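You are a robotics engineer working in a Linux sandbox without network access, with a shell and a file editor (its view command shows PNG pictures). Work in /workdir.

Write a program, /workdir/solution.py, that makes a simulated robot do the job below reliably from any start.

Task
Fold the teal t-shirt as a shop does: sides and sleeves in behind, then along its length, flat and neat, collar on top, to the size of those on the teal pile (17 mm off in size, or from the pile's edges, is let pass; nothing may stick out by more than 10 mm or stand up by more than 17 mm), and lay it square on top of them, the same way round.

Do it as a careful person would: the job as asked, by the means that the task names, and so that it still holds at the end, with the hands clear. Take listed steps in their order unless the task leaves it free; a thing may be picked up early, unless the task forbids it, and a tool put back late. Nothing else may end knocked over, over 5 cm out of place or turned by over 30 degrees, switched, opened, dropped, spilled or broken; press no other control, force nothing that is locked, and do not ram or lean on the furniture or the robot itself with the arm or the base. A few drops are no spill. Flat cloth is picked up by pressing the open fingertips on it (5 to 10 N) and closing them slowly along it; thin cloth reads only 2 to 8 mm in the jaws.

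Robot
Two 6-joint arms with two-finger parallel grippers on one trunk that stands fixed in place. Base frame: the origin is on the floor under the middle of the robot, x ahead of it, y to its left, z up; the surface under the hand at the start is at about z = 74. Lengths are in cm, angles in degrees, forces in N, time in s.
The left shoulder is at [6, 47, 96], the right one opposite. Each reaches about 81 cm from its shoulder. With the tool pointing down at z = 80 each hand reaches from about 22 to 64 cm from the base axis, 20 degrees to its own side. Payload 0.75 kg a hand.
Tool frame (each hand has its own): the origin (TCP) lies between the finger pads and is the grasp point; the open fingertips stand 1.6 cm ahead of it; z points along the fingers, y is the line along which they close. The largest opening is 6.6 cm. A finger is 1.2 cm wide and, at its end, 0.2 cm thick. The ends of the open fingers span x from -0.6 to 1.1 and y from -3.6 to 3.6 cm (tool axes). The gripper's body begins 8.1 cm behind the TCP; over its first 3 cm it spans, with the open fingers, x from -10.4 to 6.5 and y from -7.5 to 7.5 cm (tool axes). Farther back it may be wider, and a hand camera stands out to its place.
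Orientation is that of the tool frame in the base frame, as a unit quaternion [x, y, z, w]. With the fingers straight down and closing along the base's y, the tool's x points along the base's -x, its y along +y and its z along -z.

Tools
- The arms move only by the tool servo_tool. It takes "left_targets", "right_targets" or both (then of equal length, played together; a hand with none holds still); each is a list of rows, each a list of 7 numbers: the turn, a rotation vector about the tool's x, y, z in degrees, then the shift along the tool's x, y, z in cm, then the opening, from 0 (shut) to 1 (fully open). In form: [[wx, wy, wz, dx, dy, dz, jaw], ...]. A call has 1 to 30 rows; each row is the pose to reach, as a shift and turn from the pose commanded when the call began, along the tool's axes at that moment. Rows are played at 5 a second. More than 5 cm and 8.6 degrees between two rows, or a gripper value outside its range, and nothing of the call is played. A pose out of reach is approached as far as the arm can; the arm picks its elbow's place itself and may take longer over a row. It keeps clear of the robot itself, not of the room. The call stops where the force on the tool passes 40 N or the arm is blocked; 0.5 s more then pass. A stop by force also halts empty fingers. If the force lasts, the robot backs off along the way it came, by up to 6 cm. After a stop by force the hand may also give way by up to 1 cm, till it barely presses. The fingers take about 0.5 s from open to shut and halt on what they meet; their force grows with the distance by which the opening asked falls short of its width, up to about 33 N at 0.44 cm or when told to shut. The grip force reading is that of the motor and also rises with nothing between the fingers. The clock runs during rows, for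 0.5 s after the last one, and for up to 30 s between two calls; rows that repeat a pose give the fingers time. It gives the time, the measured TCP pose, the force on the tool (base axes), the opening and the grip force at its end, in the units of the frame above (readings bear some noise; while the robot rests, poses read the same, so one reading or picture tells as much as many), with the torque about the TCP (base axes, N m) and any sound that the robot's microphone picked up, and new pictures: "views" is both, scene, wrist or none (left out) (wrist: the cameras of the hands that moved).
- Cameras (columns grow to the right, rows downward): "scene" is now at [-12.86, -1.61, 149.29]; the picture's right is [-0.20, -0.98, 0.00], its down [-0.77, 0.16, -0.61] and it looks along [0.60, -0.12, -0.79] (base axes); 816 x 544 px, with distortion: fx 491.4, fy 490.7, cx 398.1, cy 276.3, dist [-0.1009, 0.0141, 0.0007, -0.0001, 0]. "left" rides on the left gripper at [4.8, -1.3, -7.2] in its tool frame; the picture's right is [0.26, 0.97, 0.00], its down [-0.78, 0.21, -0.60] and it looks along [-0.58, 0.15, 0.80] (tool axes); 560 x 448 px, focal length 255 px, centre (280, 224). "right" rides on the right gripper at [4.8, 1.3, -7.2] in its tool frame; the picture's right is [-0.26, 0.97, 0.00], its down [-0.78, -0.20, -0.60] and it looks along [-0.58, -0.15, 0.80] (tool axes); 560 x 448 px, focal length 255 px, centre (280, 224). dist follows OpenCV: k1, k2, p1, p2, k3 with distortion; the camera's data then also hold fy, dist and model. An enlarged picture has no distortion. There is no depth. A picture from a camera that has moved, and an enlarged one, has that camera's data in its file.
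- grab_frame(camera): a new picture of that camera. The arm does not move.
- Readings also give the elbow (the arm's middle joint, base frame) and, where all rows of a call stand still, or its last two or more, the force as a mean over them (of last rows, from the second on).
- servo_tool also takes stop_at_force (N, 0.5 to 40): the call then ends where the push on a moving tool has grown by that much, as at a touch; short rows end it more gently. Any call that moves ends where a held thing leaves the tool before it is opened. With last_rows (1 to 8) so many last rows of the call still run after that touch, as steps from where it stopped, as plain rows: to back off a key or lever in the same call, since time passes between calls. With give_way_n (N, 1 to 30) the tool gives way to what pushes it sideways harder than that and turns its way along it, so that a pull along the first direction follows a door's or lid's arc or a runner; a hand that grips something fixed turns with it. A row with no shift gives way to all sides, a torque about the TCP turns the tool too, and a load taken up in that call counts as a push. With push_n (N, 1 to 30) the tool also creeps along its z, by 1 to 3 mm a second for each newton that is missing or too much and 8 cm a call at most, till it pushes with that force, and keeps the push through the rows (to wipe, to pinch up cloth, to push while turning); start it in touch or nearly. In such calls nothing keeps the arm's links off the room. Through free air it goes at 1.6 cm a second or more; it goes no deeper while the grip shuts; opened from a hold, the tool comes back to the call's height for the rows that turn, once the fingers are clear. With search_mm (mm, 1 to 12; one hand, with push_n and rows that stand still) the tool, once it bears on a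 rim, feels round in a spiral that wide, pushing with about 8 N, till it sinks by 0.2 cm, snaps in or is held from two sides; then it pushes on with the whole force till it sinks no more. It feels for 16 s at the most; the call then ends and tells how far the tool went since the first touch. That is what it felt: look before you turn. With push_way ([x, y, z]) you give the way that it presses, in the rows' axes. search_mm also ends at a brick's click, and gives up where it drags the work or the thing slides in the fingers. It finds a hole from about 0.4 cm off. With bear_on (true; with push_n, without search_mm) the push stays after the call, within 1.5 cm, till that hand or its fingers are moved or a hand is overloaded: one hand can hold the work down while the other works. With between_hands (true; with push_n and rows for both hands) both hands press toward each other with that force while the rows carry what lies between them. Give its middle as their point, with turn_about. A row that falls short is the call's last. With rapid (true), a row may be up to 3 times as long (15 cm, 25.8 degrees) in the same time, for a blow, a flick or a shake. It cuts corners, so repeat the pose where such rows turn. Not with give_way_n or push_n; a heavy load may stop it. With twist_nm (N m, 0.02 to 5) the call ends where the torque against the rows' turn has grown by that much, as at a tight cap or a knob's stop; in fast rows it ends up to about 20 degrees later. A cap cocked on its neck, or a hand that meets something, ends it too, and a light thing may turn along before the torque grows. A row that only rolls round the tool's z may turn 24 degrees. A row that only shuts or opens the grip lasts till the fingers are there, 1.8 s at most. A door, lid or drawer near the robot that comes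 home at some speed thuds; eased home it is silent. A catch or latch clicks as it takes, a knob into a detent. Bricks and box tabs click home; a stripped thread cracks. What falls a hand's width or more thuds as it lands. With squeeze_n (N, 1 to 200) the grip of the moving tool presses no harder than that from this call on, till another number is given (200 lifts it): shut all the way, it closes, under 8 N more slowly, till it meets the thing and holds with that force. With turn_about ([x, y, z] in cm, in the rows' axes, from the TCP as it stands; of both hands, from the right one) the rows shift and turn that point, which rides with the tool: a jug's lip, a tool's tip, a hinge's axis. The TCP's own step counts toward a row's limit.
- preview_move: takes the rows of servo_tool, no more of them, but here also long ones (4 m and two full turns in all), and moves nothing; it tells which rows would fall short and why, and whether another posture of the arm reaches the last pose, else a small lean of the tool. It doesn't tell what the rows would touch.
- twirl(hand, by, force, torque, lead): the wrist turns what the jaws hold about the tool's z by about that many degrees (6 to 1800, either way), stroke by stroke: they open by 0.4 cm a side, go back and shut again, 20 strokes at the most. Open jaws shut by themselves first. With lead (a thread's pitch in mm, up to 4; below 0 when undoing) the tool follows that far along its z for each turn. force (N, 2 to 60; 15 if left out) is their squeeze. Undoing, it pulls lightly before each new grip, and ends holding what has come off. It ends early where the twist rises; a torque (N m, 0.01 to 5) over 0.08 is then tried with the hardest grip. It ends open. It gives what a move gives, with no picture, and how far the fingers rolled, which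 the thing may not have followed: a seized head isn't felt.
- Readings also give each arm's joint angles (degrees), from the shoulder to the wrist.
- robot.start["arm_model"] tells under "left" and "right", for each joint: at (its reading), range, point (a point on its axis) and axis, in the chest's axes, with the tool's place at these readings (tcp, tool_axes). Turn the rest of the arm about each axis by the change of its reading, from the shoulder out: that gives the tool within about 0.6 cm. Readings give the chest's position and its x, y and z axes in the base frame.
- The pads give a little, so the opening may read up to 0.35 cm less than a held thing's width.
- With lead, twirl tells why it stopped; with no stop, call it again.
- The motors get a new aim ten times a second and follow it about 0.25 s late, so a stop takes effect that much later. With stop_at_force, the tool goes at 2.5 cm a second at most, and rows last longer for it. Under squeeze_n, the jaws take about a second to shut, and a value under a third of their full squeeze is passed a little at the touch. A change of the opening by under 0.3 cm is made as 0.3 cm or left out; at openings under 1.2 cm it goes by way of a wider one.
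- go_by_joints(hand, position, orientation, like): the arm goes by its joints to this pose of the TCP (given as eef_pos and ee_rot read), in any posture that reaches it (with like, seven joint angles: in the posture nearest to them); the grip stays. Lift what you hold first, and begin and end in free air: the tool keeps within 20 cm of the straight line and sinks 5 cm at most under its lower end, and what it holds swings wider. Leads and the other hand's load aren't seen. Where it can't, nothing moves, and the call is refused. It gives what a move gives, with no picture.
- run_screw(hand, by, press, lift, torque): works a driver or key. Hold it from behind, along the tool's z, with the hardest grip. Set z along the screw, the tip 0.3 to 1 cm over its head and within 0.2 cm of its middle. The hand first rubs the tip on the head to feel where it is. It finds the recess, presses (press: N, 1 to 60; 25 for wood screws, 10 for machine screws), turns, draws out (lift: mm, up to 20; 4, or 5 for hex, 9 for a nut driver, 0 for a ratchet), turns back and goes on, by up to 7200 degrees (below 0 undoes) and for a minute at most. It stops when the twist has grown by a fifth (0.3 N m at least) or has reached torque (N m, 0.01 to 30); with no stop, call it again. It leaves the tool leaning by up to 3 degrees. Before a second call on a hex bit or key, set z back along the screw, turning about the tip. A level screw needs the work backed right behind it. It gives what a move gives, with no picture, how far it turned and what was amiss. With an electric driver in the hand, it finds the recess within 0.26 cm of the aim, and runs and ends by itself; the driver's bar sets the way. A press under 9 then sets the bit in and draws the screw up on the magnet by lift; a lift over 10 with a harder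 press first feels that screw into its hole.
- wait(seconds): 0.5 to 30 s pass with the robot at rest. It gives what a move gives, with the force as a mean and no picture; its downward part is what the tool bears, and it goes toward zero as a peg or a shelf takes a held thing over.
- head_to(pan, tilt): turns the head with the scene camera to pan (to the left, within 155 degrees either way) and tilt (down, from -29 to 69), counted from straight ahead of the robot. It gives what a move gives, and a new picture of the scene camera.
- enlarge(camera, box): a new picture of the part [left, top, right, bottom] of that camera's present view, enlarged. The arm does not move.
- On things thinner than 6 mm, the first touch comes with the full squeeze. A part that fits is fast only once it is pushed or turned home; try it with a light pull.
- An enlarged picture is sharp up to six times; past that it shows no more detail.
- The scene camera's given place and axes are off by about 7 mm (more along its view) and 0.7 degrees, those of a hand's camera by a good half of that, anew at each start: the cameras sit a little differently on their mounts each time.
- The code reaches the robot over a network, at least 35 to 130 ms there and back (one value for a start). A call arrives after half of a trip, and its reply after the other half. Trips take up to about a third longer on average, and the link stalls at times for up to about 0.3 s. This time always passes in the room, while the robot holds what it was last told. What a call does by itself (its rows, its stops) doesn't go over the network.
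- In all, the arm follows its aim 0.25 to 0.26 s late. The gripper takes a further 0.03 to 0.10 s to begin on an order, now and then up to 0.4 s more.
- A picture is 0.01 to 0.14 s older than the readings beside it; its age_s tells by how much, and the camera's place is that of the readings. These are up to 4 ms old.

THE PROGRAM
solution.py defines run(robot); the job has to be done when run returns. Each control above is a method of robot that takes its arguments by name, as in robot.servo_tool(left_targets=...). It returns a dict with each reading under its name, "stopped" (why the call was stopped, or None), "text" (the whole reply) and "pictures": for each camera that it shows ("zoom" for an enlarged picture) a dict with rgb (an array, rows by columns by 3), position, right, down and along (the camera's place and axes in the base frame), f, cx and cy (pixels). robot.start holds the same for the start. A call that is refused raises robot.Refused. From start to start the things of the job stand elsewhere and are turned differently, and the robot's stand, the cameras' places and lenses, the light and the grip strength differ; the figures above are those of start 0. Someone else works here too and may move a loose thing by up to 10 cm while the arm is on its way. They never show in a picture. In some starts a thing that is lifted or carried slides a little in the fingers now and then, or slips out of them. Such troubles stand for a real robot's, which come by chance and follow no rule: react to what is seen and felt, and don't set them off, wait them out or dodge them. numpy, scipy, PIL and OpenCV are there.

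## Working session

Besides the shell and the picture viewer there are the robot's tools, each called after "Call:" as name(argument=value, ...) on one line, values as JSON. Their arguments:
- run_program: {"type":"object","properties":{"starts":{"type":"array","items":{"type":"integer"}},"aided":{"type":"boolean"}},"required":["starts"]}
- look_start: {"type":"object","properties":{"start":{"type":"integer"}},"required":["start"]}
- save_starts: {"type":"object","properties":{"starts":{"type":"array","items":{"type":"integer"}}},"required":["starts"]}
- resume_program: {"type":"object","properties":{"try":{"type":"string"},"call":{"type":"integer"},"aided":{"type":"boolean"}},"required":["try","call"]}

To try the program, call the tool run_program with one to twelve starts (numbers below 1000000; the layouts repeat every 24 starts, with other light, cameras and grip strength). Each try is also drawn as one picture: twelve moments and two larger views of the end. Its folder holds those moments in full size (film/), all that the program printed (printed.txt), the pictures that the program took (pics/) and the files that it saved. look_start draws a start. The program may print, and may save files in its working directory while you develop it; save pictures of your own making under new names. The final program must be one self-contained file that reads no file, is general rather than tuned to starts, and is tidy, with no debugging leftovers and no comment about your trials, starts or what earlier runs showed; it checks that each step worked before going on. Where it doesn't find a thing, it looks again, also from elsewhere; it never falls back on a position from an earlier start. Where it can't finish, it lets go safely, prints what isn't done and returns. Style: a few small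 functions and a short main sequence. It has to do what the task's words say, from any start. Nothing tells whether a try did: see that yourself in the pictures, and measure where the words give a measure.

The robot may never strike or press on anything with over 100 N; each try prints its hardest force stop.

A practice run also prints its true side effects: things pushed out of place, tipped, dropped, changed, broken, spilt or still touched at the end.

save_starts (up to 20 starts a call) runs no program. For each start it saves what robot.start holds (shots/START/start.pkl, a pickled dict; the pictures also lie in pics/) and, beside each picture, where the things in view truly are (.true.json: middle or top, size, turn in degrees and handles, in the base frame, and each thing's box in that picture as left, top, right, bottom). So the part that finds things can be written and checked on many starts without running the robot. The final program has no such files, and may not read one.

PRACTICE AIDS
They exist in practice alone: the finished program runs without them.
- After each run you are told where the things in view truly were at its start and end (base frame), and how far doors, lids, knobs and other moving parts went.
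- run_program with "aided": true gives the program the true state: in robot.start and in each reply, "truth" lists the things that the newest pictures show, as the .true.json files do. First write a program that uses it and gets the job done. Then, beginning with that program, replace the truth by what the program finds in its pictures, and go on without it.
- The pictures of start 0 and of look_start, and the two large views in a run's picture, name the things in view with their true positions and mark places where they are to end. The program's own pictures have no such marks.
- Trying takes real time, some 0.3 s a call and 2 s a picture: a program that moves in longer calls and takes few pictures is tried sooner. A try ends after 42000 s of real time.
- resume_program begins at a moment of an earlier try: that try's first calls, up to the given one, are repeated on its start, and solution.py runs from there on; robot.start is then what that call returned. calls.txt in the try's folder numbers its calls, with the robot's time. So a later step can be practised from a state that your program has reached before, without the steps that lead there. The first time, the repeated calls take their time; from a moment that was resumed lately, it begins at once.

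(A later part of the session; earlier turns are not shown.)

View /workdir/tmp/a.jpg

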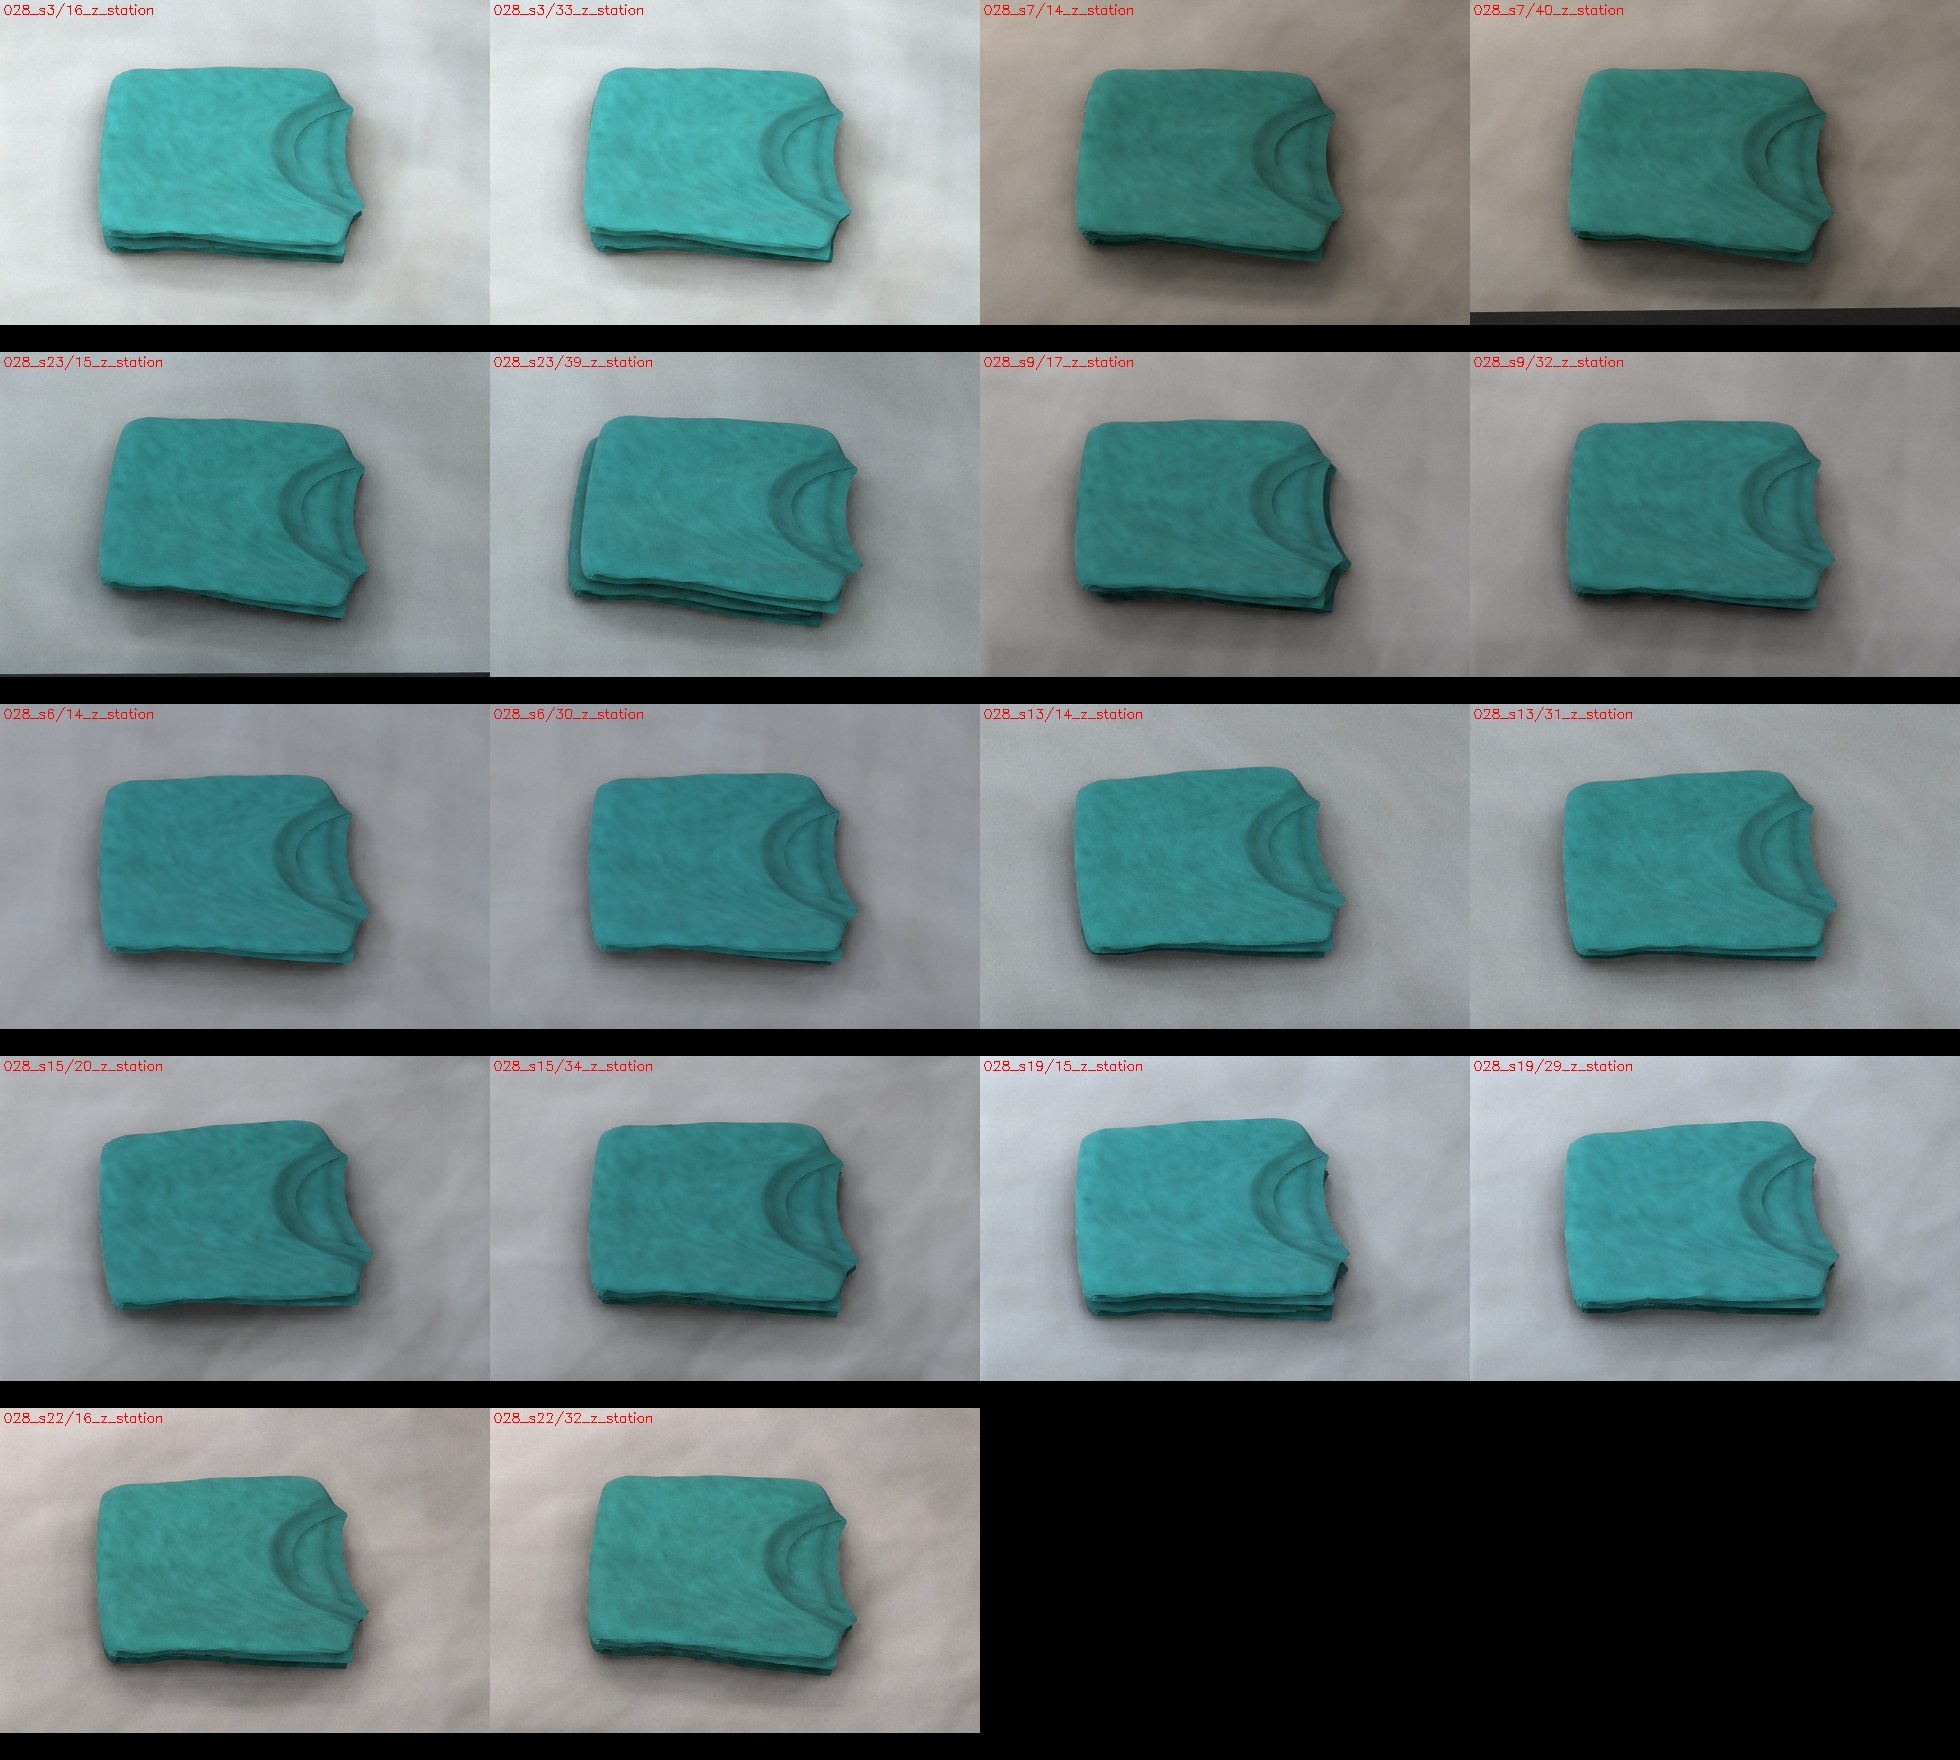

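```bash
cd /workdir; for s in 3 6 9 15; do grep -B12 -A2 TOPSLIDE runs/028_start$s/log.txt | cut -c1-150 | grep -v "SLABS"; echo; done
```

```text
[1442|302]   pile? [ 47.2  -42.32] [-30.67 408.46   0.9 ]
[1444|302] pile [ 47.2  -42.32] -30.7 off 0.61 None
[1444|302] RES home 0.6065096537272133
  t=305.3 | r [ 47.2 -42.3  12.5] e[ 0.1 -0.1 -0.1] lean0 F[1 0 2] T[-0.05  0.1   0.03] o5.28 g0
  t=306.5 | r [ 47.2 -42.3   6.3] e[ 0.1 -0.1 -0.2] lean0 F[1 0 1] T[-0.01  0.12 -0.01] o5.28 g0
  t=307.5 | r [ 47.1 -42.2   4.2] e[ 0.1 -0.1 -0. ] lean0 F[2 0 3] T[-0.03  0.09 -0.03] o5.28 g0
  t=308.2 | r [ 47.1 -42.2   3.8] e[ 0.2 -0.1  0.1] lean0 F[0 0 6] T[-0.12  0.07 -0.01] o5.27 g0
  t=309.0 | r [ 47.1 -42.2   3.3] e[ 0.2 -0.1  0.4] lean0 F[-2 -2 11] T[-0.18  0.03 -0.08] o5.26 g0
  t=310.2 | r [ 47.1 -46.2   3.3] e[0.3 0.6 0.2] lean0 F[ 4  5 10] T[-0.14 -0.05  0.06] o5.25 g0
  t=311.1 | r [ 47.1 -46.2  10.3] e[-0.9  0.2 -2. ] lean0 F[ 0  0 -3] T[-0.02 -0.1   0.02] o5.28 g0
  t=313.3 | r [ 24. -64.  38.] e[ 0.3  0.1 -1. ] lean0 F[ 0 -1 -3] T[-0.07 -0.1  -0.02] o6.58 g0
[1471|313] TOPSLIDE
[1472|313]   pile? [ 46.87 -45.77] [-32.25 410.35   0.9 ]

[1324|271]   pile? [ 56.77 -20.43] [ 12.17 417.13   0.91]
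[1326|271] pile [ 56.77 -20.43] 12.2 off 0.24 None
[1326|271] RES home 0.2437317418963985
  t=274.9 | r [ 56.8 -20.4  12.5] e[-0.1 -0.2  0.3] lean0 F[-9 -5 -1] T[-0.1   0.07 -0.02] o5.28 g0
  t=276.2 | r [ 56.8 -20.4   6.3] e[0.2 0.1 0.7] lean0 F[2 0 2] T[-0.01  0.12 -0.03] o5.28 g0
  t=277.2 | r [ 56.6 -20.5   2.9] e[0.4 0.2 1.1] lean0 F[1 0 6] T[-0.04 -0.07 -0.05] o5.28 g0
  t=278.0 | r [ 56.6 -20.5   2.2] e[0.4 0.2 1.5] lean0 F[-3 -2  9] T[-0.21  0.32 -0.03] o5.32 g1
  t=278.7 | r [ 56.6 -20.5   1.7] e[0.4 0.2 1.8] lean0 F[ 0 -1 13] T[-0.17  0.52  0.  ] o5.36 g0
  t=279.9 | r [ 56.6 -24.5   1.7] e[0.2 1.9 1.8] lean0 F[ 5  9 16] T[-0.16  0.55 -0.12] o5.28 g0
  t=281.0 | r [ 56.6 -24.5   8.7] e[-0.8 -0.  -2.2] lean0 F[ 0  1 -2] T[ 0.04 -0.04 -0.02] o5.28 g0
  t=284.0 | r [ 24. -64.  38.] e[ 0.1 -0.2 -1. ] lean0 F[ 0  0 -2] T[-0.04 -0.07  0.03] o6.60 g0
[1353|284] TOPSLIDE
[1354|284]   pile? [46.17 34.94] [ 16.76 489.31   0.72]
[1354|284]   pile? [ 56.07 -23.94] [ 11.7  419.07   0.91]

[1406|292]   pile? [ 42.77 -29.91] [ 29.48 397.96   0.92]
[1408|292] pile [ 42.77 -29.91] 29.5 off 0.20 None
[1408|292] RES home 0.20149704301493698
  t=294.7 | r [ 42.8 -29.9  12.5] e[ 0.  -0.   0.6] lean0 F[2 0 2] T[-0.08  0.06  0.  ] o5.27 g0
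  t=295.9 | r [ 42.8 -29.9   6.3] e[0.2 0.  0.7] lean0 F[2 0 2] T[-0.11  0.1   0.01] o5.27 g0
  t=297.0 | r [ 42.6 -30.    3.3] e[0.3 0.2 0.8] lean0 F[1 0 3] T[-0.08  0.12  0.03] o5.29 g0
  t=297.8 | r [ 42.6 -30.    2.8] e[0.3 0.2 0.9] lean0 F[-1 -1  9] T[-0.18  0.26  0.02] o5.29 g0
  t=298.6 | r [ 42.6 -30.    2.5] e[0.4 0.3 1.1] lean0 F[-1 -2 13] T[-0.22  0.41  0.01] o5.31 g2
  t=299.9 | r [ 42.6 -34.    2.5] e[0.5 1.4 1.1] lean0 F[ 4  7 15] T[-0.18  0.48 -0.1 ] o5.25 g0
  t=300.9 | r [ 42.6 -34.    9.5] e[-0.8  0.3 -1.2] lean0 F[ 0 -1 -3] T[ 0.04 -0.1  -0.01] o5.27 g0
  t=302.8 | r [ 24. -64.  38.] e[-0.3 -0.  -0.7] lean0 F[-3  2 -4] T[-0.04 -0.09  0.  ] o6.57 g0
[1433|303] TOPSLIDE
[1434|303]   pile? [44.8 32. ] [ 38.94 405.06   0.74]
[1434|303]   pile? [ 42.55 -33.31] [ 29.84 400.79   0.92]

[1378|298]   pile? [44.71 34.14] [-49.99 460.13   0.73]
[1378|298]   pile? [ 54.24 -14.56] [-23.57 403.03   0.89]
[1380|298] pile [ 54.24 -14.56] -23.6 off 0.34 None
[1380|298] RES home 0.33633448282877604
  t=301.3 | r [ 54.2 -14.6  12.5] e[-0.1 -0.   0.4] lean3 F[-8 -6  0] T[-0.12  0.11 -0.04] o5.27 g0
  t=302.5 | r [ 54.2 -14.6   6.3] e[0.1 0.2 0.8] lean2 F[2 1 2] T[-0.12  0.1   0.02] o5.27 g0
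  t=303.8 | r [ 54.2 -14.7   2.7] e[0.2 0.4 1.3] lean2 F[ 0 -1  7] T[-0.15  0.25  0.07] o5.29 g0
  t=304.6 | r [ 54.2 -14.7   2. ] e[0.2 0.4 1.8] lean2 F[-6 -5 11] T[-0.1   0.41  0.14] o5.29 g0
  t=305.8 | r [ 54.2 -18.7   2. ] e[0.1 1.5 1.6] lean2 F[ 6  7 12] T[-0.04  0.37 -0.09] o5.29 g0
  t=306.9 | r [ 54.2 -18.7   9. ] e[-0.6 -0.1 -2. ] lean2 F[-1  0 -1] T[ 0.12 -0.15 -0.03] o5.27 g0
  t=309.4 | r [ 24. -64.  38.] e[-0.   0.2 -0.7] lean0 F[-2  2 -4] T[-0.07 -0.11 -0.01] o6.56 g0
[1405|309] TOPSLIDE
[1407|309]   pile? [44.7  34.14] [-50.05 460.16   0.73]
[1407|309]   pile? [ 53.58 -18.3 ] [-22.01 400.5    0.9 ]
```

```bash
cd /workdir; wc -l dev/main.py
```

```text
1054 dev/main.py
```

```bash
cd /workdir; sed -n 1,420p dev/main.py
```

```text
"""Folds the teal t-shirt as a shop does and lays it square on the teal pile."""
import cv2
import numpy as np
from scipy.ndimage import map_coordinates
from scipy.optimize import least_squares
from scipy.spatial.transform import Rotation

TABLE = 74.0
SHOULDER = {"left": np.array([6.0, 47.0, 96.0]), "right": np.array([6.0, -47.0, 96.0])}
PARK = {"left": (24, 64, 112), "right": (24, -64, 112)}
HAND, TIP, JAW, REACH, FAST = 20.0, 1.6, 6.6, 58.5, 9.0
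SCALE, FAR, NEAR, LEFT, RIGHT = 10, 92, 18, 66, -70
UP = np.array([0.0, 0.0, 1.0])
SIDE = {"left": 1, "right": -1}


class Trouble(Exception):
    """A step did not work out."""


def need(fine, otherwise):
    if not fine:
        raise Trouble(otherwise)


# ---------------------------------------------------------------- geometry

def norm(v):
    return np.linalg.norm(v, axis=-1)


def unit(v):
    return np.asarray(v, float) / (norm(v) + 1e-9)


def way(degrees):
    return np.array([np.cos(np.radians(degrees)), np.sin(np.radians(degrees))])


def angle(v):
    return np.degrees(np.arctan2(v[1], v[0]))


def wrap(degrees, period=360):
    return (degrees + period / 2) % period - period / 2


def at(xy, height):
    return np.array([xy[0], xy[1], TABLE + height])


def turn(axis, degrees):
    return Rotation.from_rotvec(np.asarray(axis, float) * degrees, degrees=True).as_matrix()


def tool(yaw, lean=0.0):
    """Fingers down, closing across the direction yaw and leaning toward it."""
    return turn(UP, yaw) @ turn([0, -1, 0], lean) @ np.diag([-1.0, 1.0, -1.0])


def bearing(hand, p):
    return angle(np.asarray(p)[:2] - SHOULDER[hand][:2])


def within_reach(hand, tip, R):
    """The pose nearest to the one asked for that the arm reaches, by leaning the tool outward."""
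    out = tip - SHOULDER[hand]
    far = min(norm(out), REACH + HAND + TIP - 0.3)
    out = unit(out)
    need = np.arccos(np.clip((far ** 2 + (HAND + TIP) ** 2 - REACH ** 2) / (2 * far * (HAND + TIP)), -1, 1))
    excess = np.arccos(np.clip(out @ R[:, 2], -1, 1)) - need
    if excess > 0:
        R = turn(unit(np.cross(R[:, 2], out)), np.degrees(excess)) @ R
    return SHOULDER[hand] + far * out, R


def leg(hand, start, goal):
    """The poses from one waypoint to the next, as a function of the fraction covered."""
    p, (q, Q) = start[0], within_reach(hand, np.asarray(goal[0], float), goal[1])
    R, Q = turn(UP, -bearing(hand, p)) @ start[1], turn(UP, -bearing(hand, q)) @ Q
    spin = Rotation.from_matrix(R.T @ Q).as_rotvec(degrees=True)

    def pose(t):
        place = p + (q - p) * t
        return *within_reach(hand, place, turn(UP, bearing(hand, place)) @ R @ turn(spin, t)), goal[2]
    return pose


def give(hand, place, force):
    """How far the soft joints yield to a force on the fingertips."""
    out = np.append(place[:2] - SHOULDER[hand][:2], 0)
    axes = np.array([unit(out), np.cross(UP, unit(out)), UP])
    return axes @ force * [1 / 12, out @ out / 18000, out @ out / 40000] @ axes


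def tilted(R, toward, degrees):
    """The orientation with the wrist leaning toward a direction, so that the fingers trail."""
    return turn(np.append(way(toward + 90), 0), degrees) @ R


def pinch_pose(hand, xy, out, tilt=0.0, facing=None, least=0):
    """A reachable orientation that closes nearly along the direction out, and the direction that it gets.

    The fingertips are level but for the tilt, which lowers the one on that side."""
    options = []
    for yaw in bearing(hand, xy) + np.arange(-88, 89, 2):
        closing = out + wrap(yaw + 90 - out, 180)
        for lean in range(least, 46, 2):
            R = tilted(tool(yaw, lean), closing, tilt)
            if norm(at(xy, 0) - (HAND + TIP) * R[:, 2] - SHOULDER[hand]) < REACH - 0.4:
                backward = facing is not None and abs(wrap(closing + facing - yaw)) > 90
                options.append((abs(closing - out) + lean + 4 * max(0, lean - 28), R @ turn(UP, 180 * backward), closing))
                break
    need(options, "the cloth is out of reach")
    return min(options, key=lambda o: o[0])[1:]


# -------------------------------------------------------------------- arms

class Arms:
    """Moves the fingertips along waypoints (place, orientation, opening) in the base frame."""

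    def __init__(self, robot):
        self.robot, self.reply = robot, robot.start
        self.offset = {h: np.zeros(3) for h in SHOULDER}
        self.aim = {h: (*self.pose(h), float(self.opening(h) > 1.5)) for h in SHOULDER}
        self.astray, self.closing = set(), {}

    def pose(self, hand):
        R = Rotation.from_quat(self.reply[hand + "_ee_rot"]).as_matrix()
        return self.reply[hand + "_eef_pos"] + TIP * R[:, 2] + self.offset[hand], R

    def place(self, hand):
        return self.aim[hand][0][:2]

    def opening(self, hand):
        return self.reply[hand + "_opening"]

    def holds(self, hand):
        return self.aim[hand][2] == 0 and self.opening(hand) > 0.06

    def sample(self, paths, step):
        """Rows along the waypoints, each as long as the step and the servo allow."""
        rows, ts, most = [self.aim], np.linspace(0, 1, 41), max(7.6, 1.7 * step)
        for goals in zip(*paths.values()):
            legs = {h: leg(h, rows[-1][h], goal) for h, goal in zip(paths, goals)}
            cost = np.max([[max(norm(q - TIP * Q[:, 2] - p + TIP * R[:, 2]) / step,
                                np.degrees(Rotation.from_matrix(R.T @ Q).magnitude()) / most)
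                            for (p, R, _), (q, Q, _) in zip(poses, poses[1:])]
                           for poses in ([pose(t) for t in ts] for pose in legs.values())], 0)
            spent = np.append(0, np.cumsum(cost + 1e-9))
            for t in np.interp(np.linspace(0, spent[-1], int(np.ceil(spent[-1])) + 1)[1:], spent, ts):
                rows.append({h: pose(t) for h, pose in legs.items()})
        return rows[1:]

    def move(self, paths, step=4.4, **options):
        """Plays the paths together; tells whether they ran to their end."""
        rows = self.sample(paths, step)
        for i in range(0, len(rows), 30):
            targets = {}
            for h in paths:
                p, R, _ = self.aim[h]
                targets[h + "_targets"] = [
                    [*Rotation.from_matrix(R.T @ Q).as_rotvec(degrees=True).tolist(),
                     *(R.T @ (q - TIP * Q[:, 2] - p + TIP * R[:, 2])).tolist(), float(jaw)]
                    for q, Q, jaw in (row[h] for row in rows[i:i + 30])]
            self.reply = self.robot.servo_tool(**targets, rapid=step > 4.5, **options)
            self.aim.update(rows[i:i + 30][-1])
            log("move", self, paths)
            if self.reply["stopped"] or "short by" in self.reply["text"]:
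                missed = any(norm(self.pose(h)[0] - self.aim[h][0]) > 4 for h in paths)
                self.aim.update({h: (*self.pose(h), self.aim[h][2]) for h in paths})
                self.astray.update(paths)
                if self.reply["stopped"] or missed:
                    return False
        return True

    def shifted(self, hand, by, jaw=None):
        p, R, now = self.aim[hand]
        return p + by, R, now if jaw is None else jaw

    def settle(self, *hands):
        """Makes up for the distance by which the hands trail their aims."""
        self.move({h: [self.shifted(h, np.clip(self.aim[h][0] - self.pose(h)[0], -1.5, 1.5))] for h in hands})

    def park(self, *hands):
        """Takes the open hands out of the picture, by the joints where the aim is no longer known."""
        home = {h: (np.array(PARK[h], float), tool(bearing(h, PARK[h])), 1) for h in hands}
        rise = {h: (at(self.place(h), max(self.aim[h][0][2] - TABLE, 18)), self.aim[h][1], 1) for h in hands}
        self.move({h: [rise[h], home[h]] for h in hands}, step=FAST)
        for h in self.astray & set(hands):
            p, R, _ = home[h]
            try:
                self.reply = self.robot.go_by_joints(hand=h, position=(p - TIP * R[:, 2] - self.offset[h]).tolist(),
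                                                     orientation=Rotation.from_matrix(R).as_quat().tolist())
            except self.robot.Refused:
                log("REFUSED park")
                continue
            self.aim[h] = home[h]
            self.astray.discard(h)

    def press(self, poses, force):
        """Sets the fingertips down at each hand's waypoint and presses them on with about that force."""
        self.move({h: [(at(self.place(h), max(self.aim[h][0][2] - TABLE, 14)), self.aim[h][1], jaw),
                       (p + 13 * UP, R, jaw), (p + 8 * UP, R, jaw)] for h, (p, R, jaw) in poses.items()}, step=FAST)
        self.move({h: [(p + height * UP, R, jaw) for height in (4.5, 2.6, 1.8)] for h, (p, R, jaw) in poses.items()})
        soft = {h: give(h, p, UP)[2] for h, (p, _, _) in poses.items()}
        lag = {h: np.clip(self.pose(h)[0] - self.aim[h][0], [-2, -2, -2], [2, 2, 0.9]) for h in poses}
        self.move({h: [(p - lag[h] - force * soft[h] * UP, R, jaw)] for h, (p, R, jaw) in poses.items()}, step=1.8)
        for _ in range(3):
            lack = {h: force - self.reply[h + "_ft_force"][2] for h in poses}
            light = {h: [self.shifted(h, -(0.2 + min(lack[h], 6) * soft[h]) * UP)] for h in poses if lack[h] > 2.5}
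            if light:
                self.move(light)

    def pinch(self, spots, force, opening=4.6, floor=0.0):
        """Pinches the cloth up between fingers that close on each hand's (place, direction)."""
        poses = {}
        for h, (xy, closing) in spots.items():
            R, self.closing[h] = pinch_pose(h, xy, closing)
            poses[h] = at(xy, floor + 0.25 + 1.1 * norm(R[:2, 2])), R, opening / JAW
        self.press(poses, force)
        self.move({h: [self.shifted(h, 0, 0)] for h in spots})
        self.raise_grip({h: pose[0] for h, pose in poses.items()})

    def gather(self, spots, force, opening=4.8, tilt=0.0, floor=0.0, facing=None, leans=None):
        """Takes all layers of an edge: a finger pins each hand's place, the other sweeps in from its direction."""
        poses, sweep = {}, {}
        for h, (xy, out) in spots.items():
            R, self.closing[h] = pinch_pose(h, xy + way(out) * opening / 2, out, tilt, facing, leans[h] if leans else 0)
            sweep[h] = opening / 2 * np.sign(R[:2, 1] @ way(out))
            poses[h] = at(xy, floor + 0.3 + 1.1 * abs(R[2, 0])) + sweep[h] * R[:, 1], R, opening / JAW
        self.press(poses, force)
        self.move({h: [self.shifted(h, -t * sweep[h] * self.aim[h][1][:, 1] - give(h, self.aim[h][0], 4 * np.append(
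            way(self.closing[h]), 0)), opening / JAW * jaw) for t, jaw in ((0.2, 0.9), (0.5, 0.6), (0.8, 0.28), (0.9, 0))]
            for h in spots})
        self.raise_grip({h: at(xy, floor + 0.5) for h, (xy, _) in spots.items()})

    def raise_grip(self, places):
        self.move({h: [(p + height * UP, self.aim[h][1], 0) for height in (1.0, 2.5)] for h, p in places.items()})

    def carry(self, paths, step=4.4):
        """Plays the paths with cloth in the hands, and makes sure that it is still there."""
        need(self.move(paths, step) and all(map(self.holds, paths)), "the cloth slipped out, or an arm was stopped")

    def release(self, *hands, toward=None, stroke=3.0):
        """Lets go and leaves; a held edge is stroked over in the direction given for its hand."""
        on = {h: np.append(way(toward[h]), 0) if h in (toward or {}) else np.zeros(3) for h in hands}
        self.move({h: [self.shifted(h, by, 0.45) for by in (0, 0.1 * on[h], stroke / 2 * on[h], stroke * on[h] + UP,
                                                          stroke * on[h] + 7 * UP)] for h in hands})
        self.park(*hands)

    def upright(self, hand, xy, spin=0.0, toward=0.0, lean=0.0):
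        """The hand's orientation at xy, turned by spin, and leaning toward a direction as far as it may."""
        yaw, ahead = angle(self.aim[hand][1][:2, 1]) - 90 + spin, bearing(hand, xy)
        lean = np.clip(min(norm(xy - SHOULDER[hand][:2]) / 2.2, 2.8 * (xy[0] - 25)), 0, lean)
        return tilted(tool(ahead + np.clip(wrap(yaw - ahead), -155, 155)), toward, lean)


# ------------------------------------------------------------------ camera

def project(picture, points):
    seen = (np.asarray(points, float) - picture["position"]) @ np.array(
        [picture["right"], picture["down"], picture["along"]]).T
    x, y = seen[..., 0] / seen[..., 2], seen[..., 1] / seen[..., 2]
    k1, k2 = picture.get("dist", (0, 0))[:2]
    r = x * x + y * y
    gain = picture["f"] * (1 + k1 * r + k2 * r * r)
    return np.stack([gain * x + picture["cx"], gain * y + picture["cy"]], -1)


def corrected(picture, error):
    axes = np.array([picture["right"], picture["down"], picture["along"]])
    right, down, along = Rotation.from_rotvec(error[:3], degrees=True).as_matrix() @ axes
    return dict(picture, position=picture["position"] + error[3:6] @ axes, right=right, down=down, along=along)


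def teal(rgb):
    r, g, b = cv2.GaussianBlur(rgb, (3, 3), 0).astype(np.float32).transpose(2, 0, 1)
    return ((g + b) * 0.39 - r > 4) & (b > 0.7 * g) & (b < 1.25 * g)


def to_table(pixels):
    return np.array([FAR, LEFT]) - np.asarray(pixels, float)[..., ::-1] / SCALE


def to_map(xy):
    return (np.array([FAR, LEFT]) - np.asarray(xy, float))[..., ::-1] * SCALE


FINGER = np.array([(0, 3.35, 0), (0, 3.45, 0)] + [(x, y, -5) for x in (-2.7, 0.9) for y in (3.35, 5.7)])


def find_fingers(picture, middle, R):
    """How clearly the two dark wedges of the open fingers show, and the pixel half way between their tips."""
    light = np.log(np.maximum(picture["rgb"].max(2), 150 * teal(picture["rgb"])) + 10, dtype=np.float32)
    shape, near = np.zeros((2, *light.shape), np.uint8)
    for side in (-1, 1):
        corners = np.int32(project(picture, middle + (FINGER * [1, side, 1]) @ R.T).round())
        cv2.fillConvexPoly(shape, cv2.convexHull(corners), 1)
        cv2.circle(near, corners[0], int(picture["f"] / 60), 1, -1)
    near &= cv2.dilate(shape, np.ones((19, 19)))
    x, y, w, h = cv2.boundingRect(near)
    kernel = np.float32((near > shape) / np.sum(near > shape) - (near & shape) / np.sum(near & shape))
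    _, contrast, _, place = cv2.minMaxLoc(cv2.matchTemplate(light, kernel[y:y + h, x:x + w], cv2.TM_CCORR))
    return contrast, *(project(picture, middle) + place - [x, y])


class Eye:
    """The head camera, matched to the arms by looking at their fingertips."""

    def __init__(self, robot):
        self.robot, self.error, self.pan = robot, np.zeros(12), None
        self.turn_to(0)

    def turn_to(self, pan):
        if pan != self.pan:
            self.pan, self.scene = pan, self.robot.head_to(pan=pan, tilt=50)["pictures"]["scene"]

    def picture(self, points):
        """An enlarged picture that takes in these points."""
        pixels = project(corrected(self.scene, self.error), points)
        box = np.clip([pixels.min(0), pixels.max(0)], 0, self.scene["rgb"].shape[1::-1]).ravel()
        reply = self.robot.enlarge(camera="scene", box=box.tolist())
        self.reply = reply  # dev
        return corrected(reply["pictures"]["zoom"], self.error)

    def views(self):
        """The table from straight above, SCALE pixels to the centimetre: seen straight ahead, then from other sides."""
        xy = to_table(np.stack(np.meshgrid(np.arange((LEFT - RIGHT) * SCALE), np.arange((FAR - NEAR) * SCALE)), -1))
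        for pan in (0, -20, 20):
            self.turn_to(pan)
            picture = self.picture([at((x, y), 0) for x in (22, 88) for y in (-62, 62)])
            pixels = project(picture, np.dstack([xy, np.full(xy.shape[:2], TABLE + 0.3)])).astype(np.float32)
            yield cv2.remap(picture["rgb"], pixels[..., 0], pixels[..., 1], cv2.INTER_LINEAR)

    def raised(self, outline, height):
        """Where an outline in such a view truly lies if it is that high above the table."""
        camera = corrected(self.scene, self.error)["position"]
        return outline + (camera[:2] - outline) * (height - 0.3) / (camera[2] - TABLE)

    def sight(self, arms, hand, xy):
        """Holds the fingertips over a place; gives where they are read to be, their picture and their pixel in it."""
        R = tool(angle(np.subtract(xy, self.scene["position"][:2])))
        arms.move({hand: [(at(xy, height), R, 1) for height in (15, 10, 10)]})
        p, R = arms.pose(hand)
        middle = p + 0.9 * R[:, 0]
        picture = self.picture([p + [a, b, c] for a in (-4, 4) for b in (-9, 9) for c in (0, 3)])
        _, *pixel = max(find_fingers(picture, middle, R @ turn([a, 0, c], 4)) for a in (-1, 0, 1) for c in (-1, 0, 1))
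        return hand, middle, picture, pixel

    def calibrate(self, arms):
        """Finds by how much the camera and each hand are off their readings."""
        sights = []
        for hand, places in (("left", [(33, 42), (60, 44), (52, 19), (33, 20), (35, 7)]),
                             ("right", [(31, 0), (45, -9), (56, -24), (38, -38)])):
            sights += [self.sight(arms, hand, xy) for xy in places]
            arms.park(hand)

        def gaps(e):
            return np.array([(project(corrected(picture, e), middle + (e[6:9] if hand == "left" else e[9:])) - pixel)
                             * 90 / picture["f"] for hand, middle, picture, pixel in sights])

        for loss in ("soft_l1", "cauchy"):
            self.error = least_squares(lambda e: np.append(gaps(e) / 0.15, e / np.repeat([0.9, 0.9, 0.4, 0.4], 3)),
                                       self.error, loss=loss, f_scale=1.5).x
        dump("cal", sights, self.error, gaps(self.error))
        log("cal", self.error, norm(gaps(self.error)))
        need(np.sum(norm(gaps(self.error)) < 0.6) > 5, "the fingertips cannot be made out")
        for hand, offset in (("left", self.error[6:9]), ("right", self.error[9:])):
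            arms.offset[hand] = offset * [1, 1, 0]
            arms.aim[hand] = arms.shifted(hand, arms.offset[hand])


def outlines(mask, least=60):
    mask = cv2.morphologyEx(mask.astype(np.uint8), cv2.MORPH_OPEN, np.ones((5, 5)))
    found = cv2.findContours(mask, cv2.RETR_EXTERNAL, cv2.CHAIN_APPROX_NONE)[0]
    return [to_table(c[:, 0]) for c in sorted(found, key=cv2.contourArea, reverse=True)
            if cv2.contourArea(c) > least * SCALE ** 2]


def area(outline):
    return cv2.contourArea(np.float32(outline))


def filled(outline, grow=0.0):
    mask = np.zeros(((FAR - NEAR) * SCALE, (LEFT - RIGHT) * SCALE), np.uint8)
    pixels = [np.int32(np.round(to_map(outline)))]
    cv2.fillPoly(mask, pixels, 1)
    if grow:
        cv2.polylines(mask, pixels, True, 1, int(2 * grow * SCALE))
    return mask > 0


def squareness(outline):
    return area(outline) / np.prod(cv2.minAreaRect(np.float32(outline))[1])


def pieces(mask):
    """The outlines of the teal things, even where two of them touch."""
    parts = outlines(mask, 150)
    if len(parts) == 1:
        mask = filled(parts[0])
        depth = cv2.distanceTransform(mask.astype(np.uint8), cv2.DIST_L2, 5)
        for core in np.arange(1, 9, 0.25):
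            cores = outlines(depth > core * SCALE, 2)
            if len(cores) > 1:
                a, b = (cv2.distanceTransform(np.uint8(~filled(c)), cv2.DIST_L2, 5) for c in cores[:2])
                parts = outlines(mask & (a < b))[:1] + outlines(mask & (a > b))[:1]
                break
    return parts


def inward(outline, point):
    return unit(outline[norm(outline - point) < 4.5].mean(0) - point)


# ------------------------------------------------------------------- shirt

HALF = np.array([(0, -1.0), (2.8, -0.7), (5, 0), (6, -1.1), (14, -3.7), (20, -7.2), (25.2, -10.6), (19.8, -19.3),
```

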